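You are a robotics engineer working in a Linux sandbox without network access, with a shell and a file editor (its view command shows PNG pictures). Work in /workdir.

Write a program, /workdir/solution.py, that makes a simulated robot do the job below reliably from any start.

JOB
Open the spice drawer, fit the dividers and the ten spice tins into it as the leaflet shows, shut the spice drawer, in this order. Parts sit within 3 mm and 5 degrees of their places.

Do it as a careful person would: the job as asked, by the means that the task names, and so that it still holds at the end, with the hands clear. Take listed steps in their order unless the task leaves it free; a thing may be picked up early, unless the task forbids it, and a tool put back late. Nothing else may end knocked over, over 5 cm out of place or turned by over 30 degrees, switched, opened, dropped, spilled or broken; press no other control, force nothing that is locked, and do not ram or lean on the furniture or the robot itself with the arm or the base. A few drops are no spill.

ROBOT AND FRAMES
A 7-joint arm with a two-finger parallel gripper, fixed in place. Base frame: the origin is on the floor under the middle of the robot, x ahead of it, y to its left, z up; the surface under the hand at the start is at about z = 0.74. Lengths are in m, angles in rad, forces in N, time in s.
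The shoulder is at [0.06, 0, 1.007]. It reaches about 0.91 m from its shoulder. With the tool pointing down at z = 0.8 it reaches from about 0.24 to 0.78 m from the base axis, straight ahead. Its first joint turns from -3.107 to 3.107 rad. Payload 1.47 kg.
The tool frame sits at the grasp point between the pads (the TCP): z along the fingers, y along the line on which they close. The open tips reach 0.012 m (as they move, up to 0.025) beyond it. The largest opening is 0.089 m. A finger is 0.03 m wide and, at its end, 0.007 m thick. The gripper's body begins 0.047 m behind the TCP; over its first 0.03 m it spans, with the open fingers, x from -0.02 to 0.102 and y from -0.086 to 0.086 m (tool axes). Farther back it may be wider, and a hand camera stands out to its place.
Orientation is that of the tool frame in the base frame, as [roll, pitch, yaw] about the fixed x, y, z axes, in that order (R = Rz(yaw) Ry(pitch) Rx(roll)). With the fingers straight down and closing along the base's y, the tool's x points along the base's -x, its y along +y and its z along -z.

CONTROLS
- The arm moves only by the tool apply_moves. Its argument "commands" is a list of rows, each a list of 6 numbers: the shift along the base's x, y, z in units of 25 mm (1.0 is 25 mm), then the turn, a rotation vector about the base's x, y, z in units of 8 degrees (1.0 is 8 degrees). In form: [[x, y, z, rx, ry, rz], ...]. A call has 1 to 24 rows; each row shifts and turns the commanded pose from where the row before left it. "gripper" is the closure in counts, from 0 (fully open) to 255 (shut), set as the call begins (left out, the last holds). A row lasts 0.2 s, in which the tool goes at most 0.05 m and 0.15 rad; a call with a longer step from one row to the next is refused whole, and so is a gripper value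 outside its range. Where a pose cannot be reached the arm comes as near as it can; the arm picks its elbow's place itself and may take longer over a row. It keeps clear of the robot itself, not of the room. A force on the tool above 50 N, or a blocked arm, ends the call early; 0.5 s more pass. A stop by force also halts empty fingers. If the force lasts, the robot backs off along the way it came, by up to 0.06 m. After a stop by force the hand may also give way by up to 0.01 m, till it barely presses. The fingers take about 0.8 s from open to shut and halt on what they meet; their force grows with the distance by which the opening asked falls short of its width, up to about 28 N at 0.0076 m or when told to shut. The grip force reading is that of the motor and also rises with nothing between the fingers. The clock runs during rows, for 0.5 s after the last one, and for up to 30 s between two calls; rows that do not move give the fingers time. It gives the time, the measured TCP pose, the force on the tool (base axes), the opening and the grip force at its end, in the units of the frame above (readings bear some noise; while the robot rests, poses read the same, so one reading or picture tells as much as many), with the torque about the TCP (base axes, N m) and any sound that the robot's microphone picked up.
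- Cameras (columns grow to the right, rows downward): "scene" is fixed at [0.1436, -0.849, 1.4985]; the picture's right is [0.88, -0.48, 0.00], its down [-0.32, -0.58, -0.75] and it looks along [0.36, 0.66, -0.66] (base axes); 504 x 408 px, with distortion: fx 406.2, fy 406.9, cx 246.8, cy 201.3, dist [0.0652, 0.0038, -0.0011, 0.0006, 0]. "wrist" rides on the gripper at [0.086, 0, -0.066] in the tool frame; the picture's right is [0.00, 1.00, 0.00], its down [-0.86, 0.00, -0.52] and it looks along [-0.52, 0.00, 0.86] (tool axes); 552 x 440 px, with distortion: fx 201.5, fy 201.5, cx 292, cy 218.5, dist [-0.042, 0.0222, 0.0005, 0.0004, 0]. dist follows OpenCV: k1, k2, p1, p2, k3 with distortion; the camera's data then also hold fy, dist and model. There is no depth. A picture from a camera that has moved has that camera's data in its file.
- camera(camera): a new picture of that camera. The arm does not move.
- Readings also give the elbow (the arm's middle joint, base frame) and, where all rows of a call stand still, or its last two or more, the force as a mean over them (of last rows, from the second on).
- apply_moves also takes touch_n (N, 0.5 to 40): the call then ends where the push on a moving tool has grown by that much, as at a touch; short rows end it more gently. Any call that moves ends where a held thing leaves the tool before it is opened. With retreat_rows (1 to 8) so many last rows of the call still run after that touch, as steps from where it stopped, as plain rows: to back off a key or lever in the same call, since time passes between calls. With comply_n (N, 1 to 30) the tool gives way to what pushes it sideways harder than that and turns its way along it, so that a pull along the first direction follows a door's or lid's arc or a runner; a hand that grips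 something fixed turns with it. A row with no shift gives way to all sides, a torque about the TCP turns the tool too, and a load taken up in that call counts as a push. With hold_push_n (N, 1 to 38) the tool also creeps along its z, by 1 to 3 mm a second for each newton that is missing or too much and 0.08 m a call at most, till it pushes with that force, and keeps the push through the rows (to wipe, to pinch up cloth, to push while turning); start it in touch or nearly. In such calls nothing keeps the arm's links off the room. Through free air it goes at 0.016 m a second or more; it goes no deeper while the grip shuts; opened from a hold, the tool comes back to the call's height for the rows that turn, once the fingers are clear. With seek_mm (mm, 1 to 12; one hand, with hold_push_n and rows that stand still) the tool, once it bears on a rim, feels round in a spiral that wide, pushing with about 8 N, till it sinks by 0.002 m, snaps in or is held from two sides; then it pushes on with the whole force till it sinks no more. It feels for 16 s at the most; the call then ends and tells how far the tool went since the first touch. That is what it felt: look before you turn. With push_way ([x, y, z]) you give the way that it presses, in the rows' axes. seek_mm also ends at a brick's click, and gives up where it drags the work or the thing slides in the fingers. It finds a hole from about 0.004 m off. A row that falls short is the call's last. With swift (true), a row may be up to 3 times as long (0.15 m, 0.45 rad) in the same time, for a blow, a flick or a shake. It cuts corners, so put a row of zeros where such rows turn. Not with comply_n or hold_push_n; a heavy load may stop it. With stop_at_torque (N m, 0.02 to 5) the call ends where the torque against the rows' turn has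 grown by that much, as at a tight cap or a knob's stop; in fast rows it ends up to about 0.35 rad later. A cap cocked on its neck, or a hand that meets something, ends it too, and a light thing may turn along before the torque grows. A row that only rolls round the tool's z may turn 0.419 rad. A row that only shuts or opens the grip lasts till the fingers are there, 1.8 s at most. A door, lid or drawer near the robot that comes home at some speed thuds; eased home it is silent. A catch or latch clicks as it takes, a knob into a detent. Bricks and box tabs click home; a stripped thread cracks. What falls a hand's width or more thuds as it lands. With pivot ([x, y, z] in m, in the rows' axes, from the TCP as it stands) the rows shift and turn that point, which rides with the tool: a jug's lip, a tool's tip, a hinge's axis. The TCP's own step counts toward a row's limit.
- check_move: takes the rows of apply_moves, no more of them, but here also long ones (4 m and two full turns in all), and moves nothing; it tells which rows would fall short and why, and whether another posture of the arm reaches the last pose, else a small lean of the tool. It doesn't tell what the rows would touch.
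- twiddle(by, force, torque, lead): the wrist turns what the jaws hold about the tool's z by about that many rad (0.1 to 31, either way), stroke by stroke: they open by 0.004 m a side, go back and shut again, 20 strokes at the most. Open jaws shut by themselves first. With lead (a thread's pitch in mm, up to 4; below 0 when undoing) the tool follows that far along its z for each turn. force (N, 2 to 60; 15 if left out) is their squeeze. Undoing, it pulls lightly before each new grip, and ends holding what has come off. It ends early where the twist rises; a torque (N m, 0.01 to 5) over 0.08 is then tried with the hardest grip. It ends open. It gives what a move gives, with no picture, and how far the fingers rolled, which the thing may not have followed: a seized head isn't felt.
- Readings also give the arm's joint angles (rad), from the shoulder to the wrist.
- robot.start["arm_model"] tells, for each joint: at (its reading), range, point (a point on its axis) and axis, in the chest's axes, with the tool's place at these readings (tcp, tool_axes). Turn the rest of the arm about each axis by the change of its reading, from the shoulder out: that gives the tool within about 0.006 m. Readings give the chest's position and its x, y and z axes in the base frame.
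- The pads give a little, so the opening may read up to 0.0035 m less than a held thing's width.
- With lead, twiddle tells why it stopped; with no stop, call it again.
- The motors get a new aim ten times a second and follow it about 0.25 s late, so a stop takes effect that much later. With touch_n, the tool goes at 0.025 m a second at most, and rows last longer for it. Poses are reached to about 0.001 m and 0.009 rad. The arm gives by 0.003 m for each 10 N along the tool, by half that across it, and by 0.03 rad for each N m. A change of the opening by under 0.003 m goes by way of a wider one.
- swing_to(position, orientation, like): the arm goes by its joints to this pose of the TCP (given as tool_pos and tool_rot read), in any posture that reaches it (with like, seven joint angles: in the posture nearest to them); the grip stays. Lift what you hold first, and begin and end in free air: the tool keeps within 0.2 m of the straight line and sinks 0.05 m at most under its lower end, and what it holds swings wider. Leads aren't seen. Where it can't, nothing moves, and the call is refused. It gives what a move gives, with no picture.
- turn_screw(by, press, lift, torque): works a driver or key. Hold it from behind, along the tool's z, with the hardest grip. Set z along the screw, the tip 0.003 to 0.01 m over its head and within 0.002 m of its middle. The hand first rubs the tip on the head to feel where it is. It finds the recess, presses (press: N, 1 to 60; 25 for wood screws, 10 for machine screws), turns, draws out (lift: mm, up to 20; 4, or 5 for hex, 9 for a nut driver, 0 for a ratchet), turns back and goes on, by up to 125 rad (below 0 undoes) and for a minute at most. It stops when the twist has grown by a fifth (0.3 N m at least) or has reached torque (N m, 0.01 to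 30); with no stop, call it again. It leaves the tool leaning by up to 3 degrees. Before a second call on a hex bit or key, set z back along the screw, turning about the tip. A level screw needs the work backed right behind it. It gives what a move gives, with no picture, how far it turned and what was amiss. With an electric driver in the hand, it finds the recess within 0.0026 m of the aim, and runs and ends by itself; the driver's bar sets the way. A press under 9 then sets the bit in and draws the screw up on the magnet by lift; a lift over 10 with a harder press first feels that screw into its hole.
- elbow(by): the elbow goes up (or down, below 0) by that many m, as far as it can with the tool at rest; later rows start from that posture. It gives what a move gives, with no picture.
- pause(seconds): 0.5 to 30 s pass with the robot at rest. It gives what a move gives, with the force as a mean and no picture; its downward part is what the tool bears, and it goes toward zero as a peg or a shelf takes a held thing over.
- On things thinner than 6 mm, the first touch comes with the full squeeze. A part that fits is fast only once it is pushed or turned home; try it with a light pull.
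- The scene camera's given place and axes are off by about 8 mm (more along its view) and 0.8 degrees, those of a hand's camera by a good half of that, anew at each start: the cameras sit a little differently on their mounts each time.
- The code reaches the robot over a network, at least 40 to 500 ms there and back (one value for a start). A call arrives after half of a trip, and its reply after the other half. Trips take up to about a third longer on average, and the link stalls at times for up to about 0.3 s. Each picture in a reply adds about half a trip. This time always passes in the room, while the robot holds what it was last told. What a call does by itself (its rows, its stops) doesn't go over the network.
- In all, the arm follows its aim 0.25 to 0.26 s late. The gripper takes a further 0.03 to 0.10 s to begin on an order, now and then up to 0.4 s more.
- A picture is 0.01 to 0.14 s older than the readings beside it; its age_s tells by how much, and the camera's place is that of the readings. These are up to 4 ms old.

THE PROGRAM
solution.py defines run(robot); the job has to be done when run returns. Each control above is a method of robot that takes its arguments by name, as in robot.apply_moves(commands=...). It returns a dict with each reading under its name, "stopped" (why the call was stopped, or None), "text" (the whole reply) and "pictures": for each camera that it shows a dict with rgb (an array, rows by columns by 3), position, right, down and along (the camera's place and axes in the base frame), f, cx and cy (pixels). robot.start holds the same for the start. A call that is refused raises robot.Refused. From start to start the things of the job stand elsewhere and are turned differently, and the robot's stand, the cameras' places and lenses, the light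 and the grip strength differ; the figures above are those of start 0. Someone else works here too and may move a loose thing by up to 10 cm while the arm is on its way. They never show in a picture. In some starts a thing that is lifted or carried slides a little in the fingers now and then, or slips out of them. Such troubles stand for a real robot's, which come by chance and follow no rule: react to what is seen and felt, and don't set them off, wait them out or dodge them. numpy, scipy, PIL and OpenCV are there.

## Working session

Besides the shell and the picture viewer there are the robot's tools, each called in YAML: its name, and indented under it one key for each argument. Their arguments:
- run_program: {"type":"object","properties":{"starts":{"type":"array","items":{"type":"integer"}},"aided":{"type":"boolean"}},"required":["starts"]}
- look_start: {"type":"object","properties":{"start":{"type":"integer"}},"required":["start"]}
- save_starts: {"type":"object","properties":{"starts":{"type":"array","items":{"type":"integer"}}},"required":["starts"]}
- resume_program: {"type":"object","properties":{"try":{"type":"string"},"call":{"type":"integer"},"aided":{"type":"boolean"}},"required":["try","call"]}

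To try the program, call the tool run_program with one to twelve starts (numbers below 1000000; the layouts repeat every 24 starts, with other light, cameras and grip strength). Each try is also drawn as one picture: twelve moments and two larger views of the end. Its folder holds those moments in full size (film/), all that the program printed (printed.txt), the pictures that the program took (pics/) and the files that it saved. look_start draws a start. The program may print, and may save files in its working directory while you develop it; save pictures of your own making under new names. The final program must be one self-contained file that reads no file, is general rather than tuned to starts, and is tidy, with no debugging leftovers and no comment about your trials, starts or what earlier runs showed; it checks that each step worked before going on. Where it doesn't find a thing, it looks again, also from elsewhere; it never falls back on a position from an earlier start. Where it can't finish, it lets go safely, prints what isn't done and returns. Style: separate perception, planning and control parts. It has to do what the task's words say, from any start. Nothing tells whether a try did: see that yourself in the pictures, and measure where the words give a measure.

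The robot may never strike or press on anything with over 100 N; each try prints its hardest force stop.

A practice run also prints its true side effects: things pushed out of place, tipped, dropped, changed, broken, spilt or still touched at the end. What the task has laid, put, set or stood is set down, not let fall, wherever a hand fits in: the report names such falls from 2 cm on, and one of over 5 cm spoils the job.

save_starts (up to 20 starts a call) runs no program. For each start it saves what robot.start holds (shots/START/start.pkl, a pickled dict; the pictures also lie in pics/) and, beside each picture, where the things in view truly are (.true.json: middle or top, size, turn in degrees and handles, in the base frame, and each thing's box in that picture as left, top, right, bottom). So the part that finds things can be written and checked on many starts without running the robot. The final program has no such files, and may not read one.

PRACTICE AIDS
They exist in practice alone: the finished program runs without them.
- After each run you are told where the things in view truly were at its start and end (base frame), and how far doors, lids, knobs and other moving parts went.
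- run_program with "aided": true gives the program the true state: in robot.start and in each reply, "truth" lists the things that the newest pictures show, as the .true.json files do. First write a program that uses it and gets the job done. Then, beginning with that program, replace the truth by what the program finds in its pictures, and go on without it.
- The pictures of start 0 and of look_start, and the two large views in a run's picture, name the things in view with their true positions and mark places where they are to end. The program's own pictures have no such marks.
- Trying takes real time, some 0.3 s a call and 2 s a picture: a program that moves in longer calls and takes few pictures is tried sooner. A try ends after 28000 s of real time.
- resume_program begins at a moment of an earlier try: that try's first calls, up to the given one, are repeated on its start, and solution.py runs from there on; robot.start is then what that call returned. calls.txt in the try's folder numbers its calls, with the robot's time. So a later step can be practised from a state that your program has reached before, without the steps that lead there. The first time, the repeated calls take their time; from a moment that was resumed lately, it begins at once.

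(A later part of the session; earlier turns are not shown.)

run_program:
  starts: [1,2,3,5,7,10,12,14,16,17,19,21]
  aided: true

```text
start 1: the program ran to its end; ended at 781 s after 368 calls; force stops 0; side effects: none; picture: runs/013_start1/film.png
truly, at the start (base frame, m): spice drawer middle [0.648, 0.08, 0.781], slid to 0.0 (shut 0.0, open 0.175); long divider middle [0.524, 0.501, 0.768], turned -18.0 degrees; short divider middle [0.511, 0.461, 0.768], turned -18.0 degrees; short divider middle [0.498, 0.421, 0.768], turned -18.0 degrees; short divider middle [0.484, 0.381, 0.768], turned -18.0 degrees; short divider middle [0.471, 0.341, 0.768], turned -18.0 degrees; paprika tin middle [0.515, -0.228, 0.77], turned -178.0 degrees; basil tin middle [0.472, 0.077, 0.77], turned 153.0 degrees; salt tin middle [0.361, 0.098, 0.77], turned -64.0 degrees; sumac tin middle [0.413, -0.127, 0.77], turned -69.0 degrees; curry tin middle [0.704, -0.225, 0.77], turned -109.0 degrees; poppy seed tin middle [0.385, -0.394, 0.77], turned -156.0 degrees; turmeric tin middle [0.551, -0.091, 0.77], turned 10.0 degrees; pepper tin middle [0.386, -0.284, 0.77], turned -55.0 degrees; mint tin middle [0.531, -0.363, 0.77], turned -148.0 degrees; cinnamon tin middle [0.366, 0.006, 0.77], turned -52.0 degrees
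truly, at the end (base frame, m): spice drawer middle [0.48, 0.08, 0.781], slid to 0.1675 (shut 0.0, open 0.175); long divider middle [0.513, 0.08, 0.782], turned 90.0 degrees; short divider middle [0.513, 0.177, 0.782], turned 0.0 degrees; short divider middle [0.513, 0.113, 0.782], turned 0.0 degrees; short divider middle [0.513, 0.048, 0.782], turned 0.0 degrees; short divider middle [0.513, -0.016, 0.782], turned 0.0 degrees; paprika tin middle [0.474, -0.132, 0.762], turned 9.0 degrees; basil tin middle [0.566, -0.169, 0.77], turned 56.0 degrees; salt tin middle [0.336, 0.252, 0.77], turned -40.0 degrees; sumac tin middle [0.427, -0.159, 0.77], turned -80.0 degrees; curry tin middle [0.704, -0.225, 0.77], turned -109.0 degrees; poppy seed tin middle [0.385, -0.394, 0.77], turned -156.0 degrees; turmeric tin middle [0.648, -0.18, 0.77], turned -109.0 degrees; pepper tin middle [0.386, -0.284, 0.77], turned -55.0 degrees; mint tin middle [0.531, -0.363, 0.77], turned -148.0 degrees; cinnamon tin middle [0.346, -0.169, 0.77], turned -83.0 degrees
truly, parts that move: spice drawer slides from 0 (shut) to 175 (open) mm: 0 at the start, 0 to 175 on the way, 167.5 at the end
Done: look over the table
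Done: clear the drawer's way
Done: open the drawer
Done: fit the dividers
Stopped, as no sight of: paprika. Not done: fit the tins; shut the drawer; put the rack back
calls 368

start 2: the program ran to its end; ended at 940 s after 454 calls; force stops 0; side effects: none; picture: runs/013_start2/film.png
truly, at the start (base frame, m): spice drawer middle [0.698, 0.03, 0.781], slid to 0.0 (shut 0.0, open 0.175); long divider middle [0.549, 0.418, 0.768], turned 20.0 degrees; short divider middle [0.563, 0.378, 0.768], turned 20.0 degrees; short divider middle [0.578, 0.339, 0.768], turned 20.0 degrees; short divider middle [0.592, 0.3, 0.768], turned 20.0 degrees; short divider middle [0.607, 0.26, 0.768], turned 20.0 degrees; paprika tin middle [0.575, -0.072, 0.77], turned 61.0 degrees; basil tin middle [0.538, -0.384, 0.77], turned -70.0 degrees; salt tin middle [0.4, -0.015, 0.77], turned -95.0 degrees; sumac tin middle [0.458, -0.37, 0.77], turned -67.0 degrees; curry tin middle [0.505, -0.157, 0.77], turned -125.0 degrees; poppy seed tin middle [0.762, -0.211, 0.77], turned 111.0 degrees; turmeric tin middle [0.413, -0.152, 0.77], turned -44.0 degrees; pepper tin middle [0.609, -0.162, 0.77], turned 21.0 degrees; mint tin middle [0.501, -0.474, 0.77], turned -141.0 degrees; cinnamon tin middle [0.571, 0.086, 0.77], turned 172.0 degrees
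truly, at the end (base frame, m): spice drawer middle [0.528, 0.03, 0.781], slid to 0.17 (shut 0.0, open 0.175); long divider middle [0.561, 0.03, 0.782], turned -90.0 degrees; short divider middle [0.561, 0.127, 0.782], turned 0.0 degrees; short divider middle [0.561, 0.063, 0.782], turned 0.0 degrees; short divider middle [0.56, -0.066, 0.782], turned 0.0 degrees; short divider middle [0.561, -0.002, 0.782], turned 0.0 degrees; paprika tin middle [0.594, 0.158, 0.792], turned 63.0 degrees; basil tin middle [0.588, 0.1, 0.792], turned -23.0 degrees; salt tin middle [0.389, -0.221, 0.77], turned -156.0 degrees; sumac tin middle [0.458, -0.37, 0.77], turned -67.0 degrees; curry tin middle [0.506, -0.211, 0.77], turned -131.0 degrees; poppy seed tin middle [0.688, -0.229, 0.77], turned 122.0 degrees; turmeric tin middle [0.413, -0.152, 0.77], turned -44.0 degrees; pepper tin middle [0.637, -0.29, 0.77], turned 28.0 degrees; mint tin middle [0.501, -0.474, 0.77], turned -141.0 degrees; cinnamon tin middle [0.495, 0.269, 0.77], turned -166.0 degrees
truly, parts that move: spice drawer slides from 0 (shut) to 175 (open) mm: 0 at the start, 0 to 175 on the way, 170 at the end
Done: look over the table
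Done: clear the drawer's way
Done: open the drawer
Done: fit the dividers
Stopped, as no sight of: basil. Not done: fit the tins; shut the drawer; put the rack back
calls 454

start 3: the program ran to its end; ended at 431 s after 203 calls; force stops 0; side effects: none; picture: runs/013_start3/film.png
truly, at the start (base frame, m): spice drawer middle [0.648, 0.18, 0.781], slid to 0.0 (shut 0.0, open 0.175); long divider middle [0.479, 0.556, 0.768], turned -26.0 degrees; short divider middle [0.461, 0.519, 0.768], turned -26.0 degrees; short divider middle [0.443, 0.481, 0.768], turned -26.0 degrees; short divider middle [0.424, 0.443, 0.768], turned -26.0 degrees; short divider middle [0.406, 0.405, 0.768], turned -26.0 degrees; paprika tin middle [0.665, -0.074, 0.77], turned 75.0 degrees; basil tin middle [0.66, -0.269, 0.77], turned -88.0 degrees; salt tin middle [0.452, 0.172, 0.77], turned -158.0 degrees; sumac tin middle [0.375, 0.259, 0.77], turned 120.0 degrees; curry tin middle [0.407, -0.081, 0.77], turned -155.0 degrees; poppy seed tin middle [0.559, -0.038, 0.77], turned 173.0 degrees; turmeric tin middle [0.361, -0.187, 0.77], turned 76.0 degrees; pepper tin middle [0.432, 0.043, 0.77], turned 163.0 degrees; mint tin middle [0.484, -0.055, 0.77], turned -85.0 degrees; cinnamon tin middle [0.677, -0.152, 0.77], turned 110.0 degrees
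truly, at the end (base frame, m): spice drawer middle [0.474, 0.18, 0.781], slid to 0.174 (shut 0.0, open 0.175); long divider middle [0.507, 0.181, 0.782], turned 90.0 degrees; short divider middle [0.507, 0.277, 0.782], turned 0.0 degrees; short divider middle [0.432, 0.449, 0.768], turned -26.0 degrees; short divider middle [0.423, 0.466, 0.768], turned -26.0 degrees; short divider middle [0.405, 0.428, 0.768], turned -26.0 degrees; paprika tin middle [0.665, -0.074, 0.77], turned 75.0 degrees; basil tin middle [0.66, -0.269, 0.77], turned -88.0 degrees; salt tin middle [0.528, 0.42, 0.77], turned -154.0 degrees; sumac tin middle [0.336, 0.35, 0.77], turned 132.0 degrees; curry tin middle [0.407, -0.081, 0.77], turned -155.0 degrees; poppy seed tin middle [0.557, -0.071, 0.77], turned 177.0 degrees; turmeric tin middle [0.361, -0.187, 0.77], turned 76.0 degrees; pepper tin middle [0.467, -0.131, 0.77], turned 139.0 degrees; mint tin middle [0.484, -0.055, 0.77], turned -85.0 degrees; cinnamon tin middle [0.677, -0.152, 0.77], turned 110.0 degrees
truly, parts that move: spice drawer slides from 0 (shut) to 175 (open) mm: 0 at the start, 0 to 175 on the way, 174 at the end
Done: look over the table
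Done: clear the drawer's way
Done: open the drawer
Stopped, as a divider cannot be grasped. Not done: fit the dividers; fit the tins; shut the drawer; put the rack back
calls 203

start 5: the program ran to its end; ended at 587 s after 281 calls; force stops 0; side effects: none; picture: runs/013_start5/film.png
truly, at the start (base frame, m): spice drawer middle [0.648, 0.08, 0.781], slid to 0.0 (shut 0.0, open 0.175); long divider middle [0.487, 0.432, 0.768], turned 4.0 degrees; short divider middle [0.49, 0.39, 0.768], turned 4.0 degrees; short divider middle [0.493, 0.348, 0.768], turned 4.0 degrees; short divider middle [0.496, 0.306, 0.768], turned 4.0 degrees; short divider middle [0.499, 0.264, 0.768], turned 4.0 degrees; paprika tin middle [0.494, 0.123, 0.77], turned 42.0 degrees; basil tin middle [0.396, -0.091, 0.77], turned -86.0 degrees; salt tin middle [0.764, -0.158, 0.77], turned 79.0 degrees; sumac tin middle [0.484, -0.139, 0.77], turned 101.0 degrees; curry tin middle [0.611, -0.179, 0.77], turned 180.0 degrees; poppy seed tin middle [0.537, -0.267, 0.77], turned 33.0 degrees; turmeric tin middle [0.35, -0.19, 0.77], turned 117.0 degrees; pepper tin middle [0.704, -0.291, 0.77], turned 102.0 degrees; mint tin middle [0.448, -0.318, 0.77], turned -121.0 degrees; cinnamon tin middle [0.451, 0.031, 0.77], turned -98.0 degrees
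truly, at the end (base frame, m): spice drawer middle [0.475, 0.08, 0.781], slid to 0.1732 (shut 0.0, open 0.175); long divider middle [0.507, 0.081, 0.782], turned -90.0 degrees; short divider middle [0.494, 0.4, 0.768], turned 7.0 degrees; short divider middle [0.509, 0.39, 0.768], turned 6.0 degrees; short divider middle [0.507, 0.177, 0.782], turned 0.0 degrees; short divider middle [0.507, 0.112, 0.782], turned 0.0 degrees; paprika tin middle [0.367, 0.27, 0.77], turned 38.0 degrees; basil tin middle [0.377, -0.12, 0.77], turned -54.0 degrees; salt tin middle [0.707, -0.181, 0.77], turned 102.0 degrees; curry tin middle [0.611, -0.179, 0.77], turned 180.0 degrees; turmeric tin middle [0.35, -0.19, 0.77], turned 117.0 degrees; pepper tin middle [0.704, -0.291, 0.77], turned 102.0 degrees; cinnamon tin middle [0.426, -0.19, 0.77], turned -123.0 degrees; divider rack middle [0.509, 0.39, 0.75], turned -84.0 degrees; leaflet middle [0.863, 0.502, 0.873], turned -90.0 degrees
truly, parts that move: spice drawer slides from 0 (shut) to 175 (open) mm: 0 at the start, 0 to 175 on the way, 173.2 at the end
Done: look over the table
Done: clear the drawer's way
Done: open the drawer
Stopped, as a divider cannot be grasped. Not done: fit the dividers; fit the tins; shut the drawer; put the rack back
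calls 281

start 7: the program ran to its end; ended at 831 s after 438 calls; force stops 0; side effects: none; picture: runs/013_start7/film.png
truly, at the start (base frame, m): spice drawer middle [0.472, 0.444, 0.781], slid to 0.0 (shut 0.0, open 0.175); long divider middle [0.037, 0.631, 0.768], turned 67.0 degrees; short divider middle [0.076, 0.615, 0.768], turned 67.0 degrees; short divider middle [0.114, 0.599, 0.768], turned 67.0 degrees; short divider middle [0.153, 0.582, 0.768], turned 67.0 degrees; short divider middle [0.192, 0.566, 0.768], turned 67.0 degrees; paprika tin middle [0.453, 0.185, 0.77], turned -34.0 degrees; basil tin middle [0.686, -0.024, 0.77], turned 3.0 degrees; salt tin middle [0.338, 0.36, 0.77], turned 99.0 degrees; sumac tin middle [0.72, 0.111, 0.77], turned 62.0 degrees; curry tin middle [0.714, 0.219, 0.77], turned 55.0 degrees; poppy seed tin middle [0.711, 0.315, 0.77], turned -51.0 degrees; turmeric tin middle [0.445, 0.087, 0.77], turned -98.0 degrees; pepper tin middle [0.53, 0.219, 0.77], turned -113.0 degrees; mint tin middle [0.572, -0.001, 0.77], turned 165.0 degrees; cinnamon tin middle [0.591, 0.126, 0.77], turned -38.0 degrees
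truly, at the end (base frame, m): spice drawer middle [0.349, 0.32, 0.781], slid to 0.175 (shut 0.0, open 0.175); long divider middle [0.372, 0.343, 0.782], turned 135.0 degrees; short divider middle [0.304, 0.411, 0.782], turned 45.0 degrees; short divider middle [0.467, 0.291, 0.789], turned -44.0 degrees; short divider middle [0.394, 0.321, 0.782], turned 45.0 degrees; short divider middle [0.349, 0.366, 0.782], turned 45.0 degrees; paprika tin middle [0.507, 0.138, 0.77], turned -42.0 degrees; basil tin middle [0.686, -0.024, 0.77], turned 3.0 degrees; salt tin middle [0.139, 0.378, 0.77], turned 87.0 degrees; sumac tin middle [0.72, 0.111, 0.77], turned 62.0 degrees; curry tin middle [0.714, 0.219, 0.77], turned 55.0 degrees; poppy seed tin middle [0.648, 0.252, 0.77], turned -54.0 degrees; turmeric tin middle [0.445, 0.087, 0.77], turned -98.0 degrees; pepper tin middle [0.563, 0.197, 0.77], turned -79.0 degrees; mint tin middle [0.572, -0.001, 0.77], turned 165.0 degrees; cinnamon tin middle [0.591, 0.126, 0.77], turned -38.0 degrees
truly, parts that move: spice drawer slides from 0 (shut) to 175 (open) mm: 0 at the start, 0 to 175 on the way, 175 at the end
Done: look over the table
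Done: clear the drawer's way
Done: open the drawer
Stopped, as a divider cannot be grasped. Not done: fit the dividers; fit the tins; shut the drawer; put the rack back
calls 438

start 10: the program ran to its end; ended at 1193 s after 605 calls; force stops 0; side effects: none; picture: runs/013_start10/film.png
truly, at the start (base frame, m): spice drawer middle [0.648, -0.07, 0.781], slid to 0.0 (shut 0.0, open 0.175); long divider middle [0.478, 0.285, 0.768], turned -21.0 degrees; short divider middle [0.463, 0.246, 0.768], turned -21.0 degrees; short divider middle [0.448, 0.207, 0.768], turned -21.0 degrees; short divider middle [0.433, 0.167, 0.768], turned -21.0 degrees; short divider middle [0.418, 0.128, 0.768], turned -21.0 degrees; paprika tin middle [0.372, -0.308, 0.77], turned 19.0 degrees; basil tin middle [0.58, -0.324, 0.77], turned 114.0 degrees; salt tin middle [0.394, 0.001, 0.77], turned -158.0 degrees; sumac tin middle [0.365, -0.514, 0.77], turned 98.0 degrees; curry tin middle [0.618, -0.467, 0.77], turned 116.0 degrees; poppy seed tin middle [0.446, -0.093, 0.77], turned 171.0 degrees; turmeric tin middle [0.448, -0.181, 0.77], turned 48.0 degrees; pepper tin middle [0.49, -0.556, 0.77], turned 176.0 degrees; mint tin middle [0.687, -0.357, 0.77], turned 89.0 degrees; cinnamon tin middle [0.425, -0.388, 0.77], turned -99.0 degrees
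truly, at the end (base frame, m): spice drawer middle [0.648, -0.07, 0.781], slid to 0.0 (shut 0.0, open 0.175); divider rack middle [0.448, 0.206, 0.75], turned -111.0 degrees; leaflet middle [0.786, 0.364, 0.873], turned -87.0 degrees
truly, parts that move: spice drawer slides from 0 (shut) to 175 (open) mm: 0 at the start, 0 to 175 on the way, 0 at the end
Done: look over the table
Done: clear the drawer's way
Done: open the drawer
Done: fit the dividers
Done: fit the tins
Done: shut the drawer
Done: put the rack back
calls 605

start 12: the program ran to its end; ended at 350 s after 157 calls; force stops 0; side effects: none; picture: runs/013_start12/film.png
truly, at the start (base frame, m): spice drawer middle [0.648, 0.08, 0.781], slid to 0.0 (shut 0.0, open 0.175); long divider middle [0.509, 0.495, 0.768], turned 9.0 degrees; short divider middle [0.516, 0.454, 0.768], turned 9.0 degrees; short divider middle [0.523, 0.412, 0.768], turned 9.0 degrees; short divider middle [0.529, 0.371, 0.768], turned 9.0 degrees; short divider middle [0.536, 0.329, 0.768], turned 9.0 degrees; paprika tin middle [0.379, -0.284, 0.77], turned -63.0 degrees; basil tin middle [0.435, -0.44, 0.77], turned -34.0 degrees; salt tin middle [0.409, -0.023, 0.77], turned 68.0 degrees; sumac tin middle [0.521, 0.017, 0.77], turned 91.0 degrees; curry tin middle [0.498, 0.16, 0.77], turned -156.0 degrees; poppy seed tin middle [0.585, -0.159, 0.77], turned 148.0 degrees; turmeric tin middle [0.502, -0.122, 0.77], turned 120.0 degrees; pepper tin middle [0.632, -0.335, 0.77], turned -49.0 degrees; mint tin middle [0.372, -0.131, 0.77], turned -136.0 degrees; cinnamon tin middle [0.406, -0.363, 0.77], turned 93.0 degrees
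truly, at the end (base frame, m): spice drawer middle [0.473, 0.08, 0.781], slid to 0.1748 (shut 0.0, open 0.175); long divider middle [0.41, 0.039, 0.8], turned 90.0 degrees; short divider middle [0.516, 0.452, 0.768], turned 9.0 degrees; short divider middle [0.523, 0.412, 0.768], turned 9.0 degrees; short divider middle [0.529, 0.371, 0.768], turned 9.0 degrees; short divider middle [0.536, 0.329, 0.768], turned 9.0 degrees; paprika tin middle [0.379, -0.284, 0.77], turned -63.0 degrees; basil tin middle [0.435, -0.44, 0.77], turned -34.0 degrees; salt tin middle [0.447, -0.17, 0.77], turned 76.0 degrees; sumac tin middle [0.658, -0.182, 0.77], turned 20.0 degrees; curry tin middle [0.367, 0.27, 0.77], turned -164.0 degrees; poppy seed tin middle [0.585, -0.159, 0.77], turned 148.0 degrees; turmeric tin middle [0.516, -0.201, 0.77], turned 36.0 degrees; pepper tin middle [0.632, -0.335, 0.77], turned -49.0 degrees; mint tin middle [0.372, -0.131, 0.77], turned -136.0 degrees; cinnamon tin middle [0.406, -0.363, 0.77], turned 93.0 degrees
truly, parts that move: spice drawer slides from 0 (shut) to 175 (open) mm: 0 at the start, 0 to 175 on the way, 174.8 at the end
Done: look over the table
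Done: clear the drawer's way
Done: open the drawer
Stopped, as a divider has fallen out of sight. Not done: fit the dividers; fit the tins; shut the drawer; put the rack back
calls 157

start 14: the program ran to its end; ended at 573 s after 312 calls; force stops 0; side effects: none; picture: runs/013_start14/film.png
truly, at the start (base frame, m): spice drawer middle [0.472, 0.444, 0.781], slid to 0.0 (shut 0.0, open 0.175); long divider middle [0.038, 0.665, 0.768], turned 38.0 degrees; short divider middle [0.064, 0.632, 0.768], turned 38.0 degrees; short divider middle [0.09, 0.599, 0.768], turned 38.0 degrees; short divider middle [0.116, 0.566, 0.768], turned 38.0 degrees; short divider middle [0.142, 0.533, 0.768], turned 38.0 degrees; paprika tin middle [0.317, 0.351, 0.77], turned 163.0 degrees; basil tin middle [0.541, 0.235, 0.77], turned -82.0 degrees; salt tin middle [0.47, 0.15, 0.77], turned 3.0 degrees; sumac tin middle [0.582, 0.14, 0.77], turned -84.0 degrees; curry tin middle [0.664, 0.276, 0.77], turned 47.0 degrees; poppy seed tin middle [0.625, 0.211, 0.77], turned -64.0 degrees; turmeric tin middle [0.787, 0.211, 0.77], turned 91.0 degrees; pepper tin middle [0.375, 0.244, 0.77], turned -65.0 degrees; mint tin middle [0.548, 0.006, 0.77], turned 124.0 degrees; cinnamon tin middle [0.37, 0.136, 0.77], turned -77.0 degrees
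truly, at the end (base frame, m): spice drawer middle [0.355, 0.326, 0.781], slid to 0.1665 (shut 0.0, open 0.175); long divider middle [0.378, 0.35, 0.782], turned -45.0 degrees; short divider middle [0.309, 0.417, 0.782], turned 45.0 degrees; short divider middle [0.355, 0.372, 0.782], turned 45.0 degrees; short divider middle [0.401, 0.327, 0.782], turned -135.0 degrees; short divider middle [0.201, 0.449, 0.76], turned 36.0 degrees; paprika tin middle [0.141, 0.378, 0.77], turned -172.0 degrees; basil tin middle [0.656, 0.133, 0.77], turned -96.0 degrees; salt tin middle [0.507, 0.137, 0.77], turned -14.0 degrees; sumac tin middle [0.582, 0.14, 0.77], turned -84.0 degrees; poppy seed tin middle [0.625, 0.211, 0.77], turned -64.0 degrees; turmeric tin middle [0.705, 0.195, 0.77], turned 91.0 degrees; pepper tin middle [0.458, 0.077, 0.77], turned -107.0 degrees; mint tin middle [0.548, 0.006, 0.77], turned 124.0 degrees; cinnamon tin middle [0.387, 0.104, 0.77], turned -83.0 degrees; divider rack middle [0.088, 0.601, 0.75], turned -52.0 degrees
truly, parts that move: spice drawer slides from 0 (shut) to 175 (open) mm: 0 at the start, 0 to 175 on the way, 166.5 at the end
Done: look over the table
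Done: clear the drawer's way
Done: open the drawer
Stopped, as a divider cannot be grasped. Not done: fit the dividers; fit the tins; shut the drawer; put the rack back
calls 312

start 16: the program ran to its end; ended at 627 s after 283 calls; force stops 0; side effects: none; picture: runs/013_start16/film.png
truly, at the start (base frame, m): spice drawer middle [0.698, 0.03, 0.781], slid to 0.0 (shut 0.0, open 0.175); long divider middle [0.542, 0.444, 0.768], turned 7.0 degrees; short divider middle [0.547, 0.402, 0.768], turned 7.0 degrees; short divider middle [0.552, 0.36, 0.768], turned 7.0 degrees; short divider middle [0.557, 0.319, 0.768], turned 7.0 degrees; short divider middle [0.562, 0.277, 0.768], turned 7.0 degrees; paprika tin middle [0.569, -0.06, 0.77], turned 93.0 degrees; basil tin middle [0.567, -0.31, 0.77], turned -159.0 degrees; salt tin middle [0.471, -0.078, 0.77], turned 113.0 degrees; sumac tin middle [0.62, -0.438, 0.77], turned -51.0 degrees; curry tin middle [0.411, 0.006, 0.77], turned 88.0 degrees; poppy seed tin middle [0.417, -0.159, 0.77], turned -162.0 degrees; turmeric tin middle [0.475, -0.37, 0.77], turned -55.0 degrees; pepper tin middle [0.648, -0.296, 0.77], turned -16.0 degrees; mint tin middle [0.829, -0.389, 0.77], turned -127.0 degrees; cinnamon tin middle [0.388, -0.347, 0.77], turned -63.0 degrees
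truly, at the end (base frame, m): spice drawer middle [0.526, 0.03, 0.781], slid to 0.1718 (shut 0.0, open 0.175); long divider middle [0.559, 0.03, 0.782], turned -90.0 degrees; short divider middle [0.559, 0.126, 0.782], turned 0.0 degrees; short divider middle [0.534, 0.247, 0.76], turned 5.0 degrees; short divider middle [0.559, 0.062, 0.782], turned 0.0 degrees; short divider middle [0.562, 0.275, 0.768], turned 7.0 degrees; paprika tin middle [0.567, -0.211, 0.77], turned 77.0 degrees; basil tin middle [0.567, -0.31, 0.77], turned -159.0 degrees; salt tin middle [0.476, -0.211, 0.77], turned 97.0 degrees; sumac tin middle [0.596, -0.41, 0.77], turned -51.0 degrees; curry tin middle [0.387, 0.199, 0.77], turned 118.0 degrees; poppy seed tin middle [0.417, -0.159, 0.77], turned -162.0 degrees; turmeric tin middle [0.475, -0.37, 0.77], turned -55.0 degrees; pepper tin middle [0.648, -0.296, 0.77], turned -16.0 degrees; mint tin middle [0.686, -0.23, 0.77], turned -46.0 degrees; cinnamon tin middle [0.388, -0.347, 0.77], turned -63.0 degrees
truly, parts that move: spice drawer slides from 0 (shut) to 175 (open) mm: 0 at the start, 0 to 175 on the way, 171.8 at the end
Done: look over the table
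Done: clear the drawer's way
Done: open the drawer
Stopped, as a divider cannot be grasped. Not done: fit the dividers; fit the tins; shut the drawer; put the rack back
calls 283

start 17: the program ran to its end; ended at 475 s after 235 calls; force stops 0; side effects: none; picture: runs/013_start17/film.png
truly, at the start (base frame, m): spice drawer middle [0.698, -0.02, 0.781], slid to 0.0 (shut 0.0, open 0.175); long divider middle [0.561, 0.383, 0.768], turned 17.0 degrees; short divider middle [0.574, 0.343, 0.768], turned 17.0 degrees; short divider middle [0.586, 0.303, 0.768], turned 17.0 degrees; short divider middle [0.599, 0.263, 0.768], turned 17.0 degrees; short divider middle [0.611, 0.223, 0.768], turned 17.0 degrees; paprika tin middle [0.486, -0.374, 0.77], turned 29.0 degrees; basil tin middle [0.417, -0.085, 0.77], turned -63.0 degrees; salt tin middle [0.858, -0.304, 0.77], turned 149.0 degrees; sumac tin middle [0.553, 0.048, 0.77], turned -123.0 degrees; curry tin middle [0.604, -0.236, 0.77], turned -48.0 degrees; poppy seed tin middle [0.539, -0.064, 0.77], turned -65.0 degrees; turmeric tin middle [0.418, -0.58, 0.77], turned -101.0 degrees; pepper tin middle [0.597, -0.407, 0.77], turned 123.0 degrees; mint tin middle [0.525, -0.509, 0.77], turned 90.0 degrees; cinnamon tin middle [0.467, -0.214, 0.77], turned -100.0 degrees
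truly, at the end (base frame, m): spice drawer middle [0.525, -0.02, 0.781], slid to 0.1733 (shut 0.0, open 0.175); long divider middle [0.558, -0.02, 0.782], turned -90.0 degrees; short divider middle [0.558, 0.076, 0.782], turned -180.0 degrees; short divider middle [0.533, 0.16, 0.799], turned 58.0 degrees; short divider middle [0.599, 0.263, 0.768], turned 17.0 degrees; short divider middle [0.611, 0.223, 0.768], turned 17.0 degrees; paprika tin middle [0.486, -0.374, 0.77], turned 29.0 degrees; basil tin middle [0.388, -0.19, 0.77], turned -80.0 degrees; salt tin middle [0.646, -0.329, 0.77], turned 178.0 degrees; sumac tin middle [0.497, 0.219, 0.77], turned -102.0 degrees; curry tin middle [0.606, -0.261, 0.77], turned -43.0 degrees; poppy seed tin middle [0.537, -0.281, 0.77], turned -43.0 degrees; turmeric tin middle [0.418, -0.58, 0.77], turned -101.0 degrees; pepper tin middle [0.597, -0.407, 0.77], turned 123.0 degrees; mint tin middle [0.525, -0.509, 0.77], turned 90.0 degrees; cinnamon tin middle [0.467, -0.26, 0.77], turned -105.0 degrees
truly, parts that move: spice drawer slides from 0 (shut) to 175 (open) mm: 0 at the start, 0 to 175 on the way, 173.3 at the end
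Done: look over the table
Done: clear the drawer's way
Done: open the drawer
Stopped, as a divider cannot be grasped. Not done: fit the dividers; fit the tins; shut the drawer; put the rack back
calls 235

start 19: the program ran to its end; ended at 578 s after 243 calls; force stops 0; side effects: none; picture: runs/013_start19/film.png
truly, at the start (base frame, m): spice drawer middle [0.472, 0.515, 0.781], slid to 0.0 (shut 0.0, open 0.175); long divider middle [0.097, 0.634, 0.768], turned 20.0 degrees; short divider middle [0.112, 0.595, 0.768], turned 20.0 degrees; short divider middle [0.126, 0.555, 0.768], turned 20.0 degrees; short divider middle [0.14, 0.516, 0.768], turned 20.0 degrees; short divider middle [0.155, 0.476, 0.768], turned 20.0 degrees; paprika tin middle [0.473, 0.27, 0.77], turned 56.0 degrees; basil tin middle [0.583, -0.025, 0.77], turned -74.0 degrees; salt tin middle [0.798, 0.267, 0.77], turned -132.0 degrees; sumac tin middle [0.543, 0.21, 0.77], turned 24.0 degrees; curry tin middle [0.397, 0.154, 0.77], turned 63.0 degrees; poppy seed tin middle [0.7, 0.3, 0.77], turned 68.0 degrees; turmeric tin middle [0.7, -0.005, 0.77], turned -87.0 degrees; pepper tin middle [0.697, 0.165, 0.77], turned 39.0 degrees; mint tin middle [0.656, 0.074, 0.77], turned -160.0 degrees; cinnamon tin middle [0.596, 0.137, 0.77], turned 86.0 degrees
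truly, at the end (base frame, m): spice drawer middle [0.353, 0.395, 0.781], slid to 0.1694 (shut 0.0, open 0.175); long divider middle [0.376, 0.418, 0.782], turned 135.0 degrees; short divider middle [0.151, 0.49, 0.767], turned 37.0 degrees; short divider middle [0.308, 0.486, 0.782], turned 45.0 degrees; short divider middle [0.353, 0.441, 0.782], turned 45.0 degrees; short divider middle [0.106, 0.491, 0.768], turned 20.0 degrees; paprika tin middle [0.472, 0.175, 0.77], turned 46.0 degrees; basil tin middle [0.583, -0.025, 0.77], turned -74.0 degrees; salt tin middle [0.657, 0.229, 0.77], turned -131.0 degrees; sumac tin middle [0.543, 0.21, 0.77], turned 24.0 degrees; curry tin middle [0.397, 0.154, 0.77], turned 63.0 degrees; poppy seed tin middle [0.7, 0.3, 0.77], turned 68.0 degrees; turmeric tin middle [0.7, -0.005, 0.77], turned -87.0 degrees; pepper tin middle [0.697, 0.165, 0.77], turned 39.0 degrees; mint tin middle [0.656, 0.074, 0.77], turned -160.0 degrees; cinnamon tin middle [0.596, 0.137, 0.77], turned 86.0 degrees
truly, parts that move: spice drawer slides from 0 (shut) to 175 (open) mm: 0 at the start, 0 to 175 on the way, 169.4 at the end
Done: look over the table
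Done: clear the drawer's way
Done: open the drawer
Stopped, as a divider cannot be grasped. Not done: fit the dividers; fit the tins; shut the drawer; put the rack back
calls 243

start 21: the program ran to its end; ended at 1062 s after 532 calls; force stops 0; side effects: none; picture: runs/013_start21/film.png
truly, at the start (base frame, m): spice drawer middle [0.648, 0.08, 0.781], slid to 0.0 (shut 0.0, open 0.175); long divider middle [0.527, 0.465, 0.768], turned -25.0 degrees; short divider middle [0.51, 0.427, 0.768], turned -25.0 degrees; short divider middle [0.492, 0.389, 0.768], turned -25.0 degrees; short divider middle [0.474, 0.351, 0.768], turned -25.0 degrees; short divider middle [0.457, 0.313, 0.768], turned -25.0 degrees; paprika tin middle [0.461, -0.048, 0.77], turned 161.0 degrees; basil tin middle [0.462, 0.035, 0.77], turned 172.0 degrees; salt tin middle [0.424, -0.15, 0.77], turned 45.0 degrees; sumac tin middle [0.442, -0.233, 0.77], turned -104.0 degrees; curry tin middle [0.585, -0.429, 0.77], turned 59.0 degrees; poppy seed tin middle [0.504, -0.148, 0.77], turned 44.0 degrees; turmeric tin middle [0.37, -0.335, 0.77], turned -141.0 degrees; pepper tin middle [0.403, -0.444, 0.77], turned 35.0 degrees; mint tin middle [0.536, -0.298, 0.77], turned 48.0 degrees; cinnamon tin middle [0.608, -0.186, 0.77], turned 56.0 degrees
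truly, at the end (base frame, m): spice drawer middle [0.478, 0.08, 0.781], slid to 0.1704 (shut 0.0, open 0.175); long divider middle [0.511, 0.08, 0.782], turned -90.0 degrees; short divider middle [0.51, 0.176, 0.782], turned -180.0 degrees; short divider middle [0.51, 0.112, 0.782], turned 0.0 degrees; short divider middle [0.51, 0.048, 0.782], turned 0.0 degrees; short divider middle [0.51, -0.016, 0.782], turned 0.0 degrees; paprika tin middle [0.542, 0.207, 0.792], turned 169.0 degrees; basil tin middle [0.542, 0.144, 0.792], turned -136.0 degrees; salt tin middle [0.543, 0.08, 0.792], turned 1.0 degrees; sumac tin middle [0.543, 0.015, 0.792], turned -73.0 degrees; curry tin middle [0.542, -0.049, 0.792], turned 100.0 degrees; poppy seed tin middle [0.478, 0.207, 0.792], turned 78.0 degrees; turmeric tin middle [0.478, 0.144, 0.792], turned -107.0 degrees; pepper tin middle [0.478, 0.08, 0.792], turned 88.0 degrees; mint tin middle [0.479, 0.015, 0.792], turned 80.0 degrees; cinnamon tin middle [0.564, -0.145, 0.763], turned 48.0 degrees
truly, parts that move: spice drawer slides from 0 (shut) to 175 (open) mm: 0 at the start, 0 to 175 on the way, 170.4 at the end
Done: look over the table
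Done: clear the drawer's way
Done: open the drawer
Done: fit the dividers
Stopped, as no sight of: cinnamon. Not done: fit the tins; shut the drawer; put the rack back
calls 532
```

```bash
cd /workdir; for s in 1 2 3 5 7 10 12 14 16 17 19 21; do echo "== $s"; grep -E "DROP|locate_fallen|plan_stray|> turn_up|> stand_div|< take_stray|< press_home F|< insert_divider F|> fit_divider " runs/013_start$s/dev.txt | sed -e 's/^ *//' -e 's/  */ /g' -e 's/= locate_fallen_divider/L/' -e 's/= plan_stray_grasp P\[[^]]*\]/G/' -e 's/P\[[^]]*\]y/y/' -e 's/> fit_divider/\n>/' -e 's/#[0-9]*$//' -e 's/([0-9.]*s)//' -e 's/> turn_up.*/up/' -e 's/> stand_div.*/stand/' -e 's/< take_stray.*/took/' -e 's/DROP at.*after/DROP/' -e 's/z-row//' | tr '\n' '|' | sed 's/||*>/\n>/g' | cut -c1-700 | grep DROP; done
```

```text
== 1
> 0 |DROP 11|L y-75.9  [ 10.7 -99.1 7.7] err[-0.3 1.7 0.1] true [(-76.0, 91, [0.787, 0.826])] |L y-76.1  [ 10.1 -98.8 12.1] err[-0.4 1.3 -0.1] true [(-76.0, 91, [0.787, 0.826])] |Gy103.9 in part [ -0. -24.8 1.3] lean [-4.8 -4.8 0. ] (0.04, 0.052) |up|stand|took
> 1 |DROP 13|L y-178.4  [11.3 24.1 96.4] err[0.3 0.8 0.9] true [(1.0, 14, [0.794, 0.848])] |L y-178.4  [11.6 24.4 96.3] err[-0.1 1.2 1.5] true [(1.0, 14, [0.794, 0.848])] |Gy1.6 in part [ 0. -0. 28.7] lean [-14.4 6.1 0. ] (0.006, 0.028) |stand|took
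> 2 |DROP 0|L y-17.7  [ 0.2 -2.4 100. ] err[ 0.3 -0.4 1.2] true [(-18.0, 0, [0.748, 0.788])] |took
> 3 |DROP 2|L y-17.8  [ 2.3 -2.4 99.9] err[-0.4 -0.9 0.2] true [(-18.0, 0, [0.748, 0.788])] |took
> 4 |DROP 3|L y-12.1  [-0. -4.6 99.9] err[-0.5 0. 0.6] true [(-12.0, 0, [0.76, 0.8])] |took|DROP 8|
== 2
> 0 |DROP 2|L y20.1  [ 0.5 -0. 100. ] err[-1.1 -0.2 -0. ] true [(20.0, 0, [0.748, 0.788])] |took
> 1 |DROP 4|L y20.4  [ 0.4 0.1 100. ] err[ 0.2 -0.6 1.7] true [(21.0, 0, [0.76, 0.8])] |took
> 2 |DROP 9|L y-161.1  [ -6.4 -99.8 -2.5] err[-0.4 0.1 0.3] true [(18.0, 89, [0.802, 0.814])] |L y-161.7  [ -5.7 -99.7 -4.6] err[-0.2 0.7 -0.1] true [(18.0, 89, [0.802, 0.814])] |Gy18.3 in part [ 0. -24.9 -1. ] lean [ 1. -3.1 0. ] (0.04, 0.052) |up|stand|took
> 3 |DROP 2|L y21.4  [ 1.5 99.9 -4.5] err[0.4 0.2 0.7] true [(21.0, 90, [0.76, 0.766])] |= plan_stray_grasp None 
> 4 |L y21.3  [ 2.2 99.9 4.8] err[ 0.1 -0.4 1. ] true [(21.0, 90, [0.76, 0.766])] |Gy21.3 in part [-15. 24.9 1. ] lean [ 0.5 -1.2 0. ] (0.04, 0.052) |up|DROP 7|L y8.1  [ 2.7 99.9 3. ] err[-0.1 -0.6 0.9] true [(8.0, 90, [0.76, 0.766])] |L y7.9  [ 3.4 99.9 0.8] err[-0.1 -0.5 0.8] true [(8.0, 90, [0.76, 0.766])] |Gy7.9 in part [ 0. 24.9 0.2] lean [ 0.3 -1.9 0. ] (0.04, 0.052) |up|stand|took|DROP 0|
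== 3
> 0 |DROP 4|L y-23.5  [ 0.8 -0. 100. ] err[ 0.1 -0.1 -0.7] true [(-24.0, 0, [0.748, 0.788])] |Gy156.5 in part [-105. 0. 28.7] lean [-0.2 -0.4 0. ] (0.006, 0.028) |stand|took
> 2 |DROP 6|L y153.5  [-5.7 36.2 93. ] err[-1.4 0.4 -2.9] true [(-27.0, 24, [0.748, 0.787])] |Gy-26.5 in part [ 0. 4.6 31.8] lean [-1.5 -2.9 0. ] (0.006, 0.028) |L y154.1  [-1.6 17.8 98.4] err[-1.4 0.6 1.5] true [(-26.0, 10, [0.748, 0.788])] |= plan_stray_grasp None |
== 5
> 0 |DROP 5|L y4.4  [ 0.9 66.3 74.8] err[-0.5 0. -1.1] true [(4.0, 44, [0.748, 0.781])] |Gy4.4 in part [-90. 2.1 28.4] lean [27.2 1.6 -0. ] (0.006, 0.028) |stand|took
> 1 |DROP 4|L y7.2  [ 1.5 58.8 80.9] err[0.1 1.7 1.3] true [(4.0, 36, [0.748, 0.784])] |Gy4.7 in part [-46.5 6.1 31. ] lean [ 8.1 -6.6 0. ] (0.006, 0.028) |L y9.0  [-7. 24.5 96.7] err[-0.2 2.2 -3.9] true [(6.0, 16, [0.748, 0.788])] |= plan_stray_grasp None 
> 2 |L y7.4  [-1.1 31.3 95. ] err[0.2 1. 1.3] true [(6.0, 15, [0.748, 0.788])] |Gy7.4 in part [-45. 4. 32.] lean [-0.1 0.6 0. ] (0.006, 0.028) |L y8.2  [-1.1 12.1 99.3] err[-0.3 0.9 -2.7] true [(7.0, 10, [0.748, 0.788])] |= plan_stray_grasp None |DROP 2|L y0.2  [-1.9 -7.2 99.7] err[ 4.8 -0.1 1.7] true [(0.0, 0, [0.762, 0.802])] |= plan_stray_grasp None |took
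== 7
> 0 |DROP 13|L y-8.3  [32.7 91.6 23.1] err[-1. -0.1 -0.7] true [(-8.0, 77, [0.74, 0.856])] |L y-8.3  [33. 93.2 14.7] err[-1.3 -0.4 -1.3] true [(-8.0, 77, [0.74, 0.856])] |Gy-8.3 in part [45. 24.8 1.3] lean [ -8.4 -18.2 0. ] (0.04, 0.052) |L y-9.1  [30.6 91.7 25.5] err[-0.3 0.3 -0.2] true [(-9.0, 78, [0.74, 0.849])] |Gy-9.1 in part [ 0. 24.8 1.3] lean [-14.9 -15.4 0. ] (0.04, 0.052) |up|stand|took
> 1 |DROP 2|L y67.2  [ 0.7 1.6 100. ] err[-0.9 0.4 1.7] true [(67.0, 0, [0.748, 0.788])] |took
> 2 |DROP 2|L y67.8  [ 2.7 99.7 -7.3] err[-0.7 0.7 0.2] true [(67.0, 90, [0.76, 0.766])] |= plan_stray_grasp None 
== 10
> 1 |DROP 4|L y-20.7  [ 4.5 -9.4 99.5] err[ 0.8 -1.4 0.9] true [(-21.0, 6, [0.748, 0.788])] |Gy-20.7 in part [-0. 0. 28.7] lean [-6. -0.5 0. ] (0.006, 0.028) |stand|took
> 2 |DROP 8|L y177.7  [ 8.6 31.4 94.6] err[ 0.2 -0.8 -0.5] true [(-2.0, 21, [0.74, 0.789])] |L y176.2  [12.9 29.5 94.7] err[-0.4 -0.6 1.2] true [(-2.0, 21, [0.74, 0.789])] |Gy-1.3 in part [17.1 2.1 28.1] lean [-3.1 -6.3 0. ] (0.006, 0.028) |stand|took
> 3 |DROP 1|L y0.6  [-3.5 2.4 99.9] err[6.6 0.6 0.1] true [(0.0, 0, [0.762, 0.802])] |Gy0.6 in part [-45. 0. 28.7] lean [ 1.3 2. -0. ] (0.006, 0.028) |stand|took
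> 4 |DROP 2|DROP 4|DROP 3|DROP 5|DROP 11|
== 12
> 0 |DROP 5|L y8.6  [ 0.5 100. 2.5] err[-0.8 -0.2 -0.1] true [(9.0, 90, [0.76, 0.766])] |Gy8.6 in part [-90. 24.9 0.5] lean [ 0. -0.3 0. ] (0.04, 0.052) |up|L None |L None |L None |L None |
== 14
> 0 |DROP 5|L y38.7  [ 0.7 94.7 32.1] err[ 0.2 0.1 -1. ] true [(38.0, 71, [0.76, 0.779])] |Gy38.7 in part [-90. 24.8 1.3] lean [-11.7 -9.9 0. ] (0.04, 0.052) |up|stand|took
> 3 |DROP 0|L y38.8  [ 1.1 -100. 2.7] err[0.4 1.4 1.1] true [(38.0, 90, [0.76, 0.766])] |Gy38.8 in part [ 0. -24.9 0.6] lean [ 0.4 -0.5 0. ] (0.04, 0.052) |up|stand|took
> 4 |DROP 7|L y35.9  [ 3.6 0. 99.9] err[ 1.5 0. -0.7] true [(36.0, 0, [0.74, 0.78])] |= plan_stray_grasp None |
== 16
> 0 |DROP 3|L y-172.9  [ -0.4 -38.8 92.2] err[-0.7 -0.7 0.1] true [(7.0, 26, [0.748, 0.787])] |Gy7.1 in part [90. -0. 28.7] lean [22.7 2.6 -0. ] (0.006, 0.028) |stand|took
> 1 |DROP 2|L y6.6  [ 2.5 -100. 0.1] err[1.4 0.8 1.4] true [(6.0, 90, [0.76, 0.766])] |Gy6.6 in part [ 0. -24.9 0. ] lean [ 0.2 -1.4 0. ] (0.04, 0.052) |up|stand|took
> 2 |DROP 7|L y5.1  [ 3.1 -2.3 99.9] err[ 1.2 -0.5 1.8] true [(5.0, 0, [0.74, 0.78])] |= plan_stray_grasp None |L y7.4  [ 1. -100. 0.3] err[0.7 0.9 1. ] true [(7.0, 90, [0.76, 0.766])] |= plan_stray_grasp None |Gy7.4 in part [ 0. -24.9 0.1] lean [ 0.1 -0.6 0. ] (0.04, 0.052) |up|stand|= plan_stray_grasp None |took
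== 17
> 0 |DROP 4|L y18.6  [ 1.9 -82.4 56.6] err[0.3 0.1 0.2] true [(18.0, 56, [0.746, 0.778])] |Gy18.6 in part [-75. -2.1 28.4] lean [-38.8 -14. 0. ] (0.006, 0.028) |stand|took
> 1 |DROP 1|L y16.0  [ 4. -99.9 -2.7] err[0.5 0.1 1.8] true [(16.0, 90, [0.76, 0.766])] |Gy16.0 in part [ -0. -24.9 -0.6] lean [ 0.6 -2.2 0. ] (0.04, 0.052) |up|stand|took
> 2 |DROP 9|L y58.2  [-68.9 66.9 27.9] err[-0.6 -0.5 1. ] true [(58.0, 107, [0.75, 0.848])] |L y-122.6  [ 67.9 66.9 -30.1] err[-0.6 -0.3 1.7] true [(58.0, 107, [0.75, 0.848])] |= plan_stray_grasp None |
== 19
> 0 |DROP 17|L y-45.4  [15.3 -5.2 98.7] err[1.1 0.2 1.3] true [(-45.0, 9, [0.762, 0.848])] |Gy134.6 in part [-0. -0. 28.7] lean [-8.4 -4. 0. ] (0.006, 0.028) |stand|took
> 1 |DROP 2|L y20.0  [ 0.8 100. -3. ] err[ 1.2 0. -1.3] true [(20.0, 90, [0.76, 0.766])] |= plan_stray_grasp None 
> 2 |L y19.9  [ 2.6 99.9 -2.3] err[0.8 0.2 0.2] true [(20.0, 90, [0.76, 0.766])] |Gy19.9 in part [ 0. 24.9 -0.5] lean [ 0.5 -1.4 0. ] (0.04, 0.052) |up|DROP 9|L y36.5  [ 15.2 -30.7 94. ] err[-0.1 0. -0.4] true [(37.0, 22, [0.74, 0.794])] |= plan_stray_grasp None 
== 21
> 1 |DROP 12|L y176.4  [53.1 6.1 84.5] err[ 0.5 -0.7 0.5] true [(-4.0, 31, [0.762, 0.859])] |L y176.4  [53. 6.7 84.5] err[-0.5 -0.7 1.3] true [(-4.0, 31, [0.762, 0.859])] |Gy-3.0 in part [46.1 -0. 28.6] lean [-3.1 25.2 0. ] (0.006, 0.028) |stand|L y90.6  [-1.6 7.8 99.7] err[-0.5 0.3 1.6] true [(-90.0, 0, [0.854, 0.894])] |L y90.6  [-2.1 12.5 99.2] err[-0.4 -0.7 0.9] true [(-90.0, 0, [0.854, 0.894])] |Gy-89.4 in part [ 0. -0. 28.7] lean [-1.2 7.2 0. ] (0.006, 0.028) |stand|took
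> 4 |DROP 8|L y-171.6  [ 11.4 -99.2 5.4] err[5.4 0.9 3. ] true [(8.0, 90, [0.802, 0.814])] |L y-170.7  [ 5. -99.8 4.6] err[0.7 0.2 2.3] true [(8.0, 90, [0.802, 0.814])] |Gy9.3 in part [ 0. -24.9 1. ] lean [-0.5 2.9 0. ] (0.04, 0.052) |up|stand|took|L y180.0  [ -0.2 2.5 100. ] err[-4.1 -0.6 2.2] true [(0.0, 0, [0.762, 0.802])] |took|DROP 2|DROP 8|DROP 4|
```

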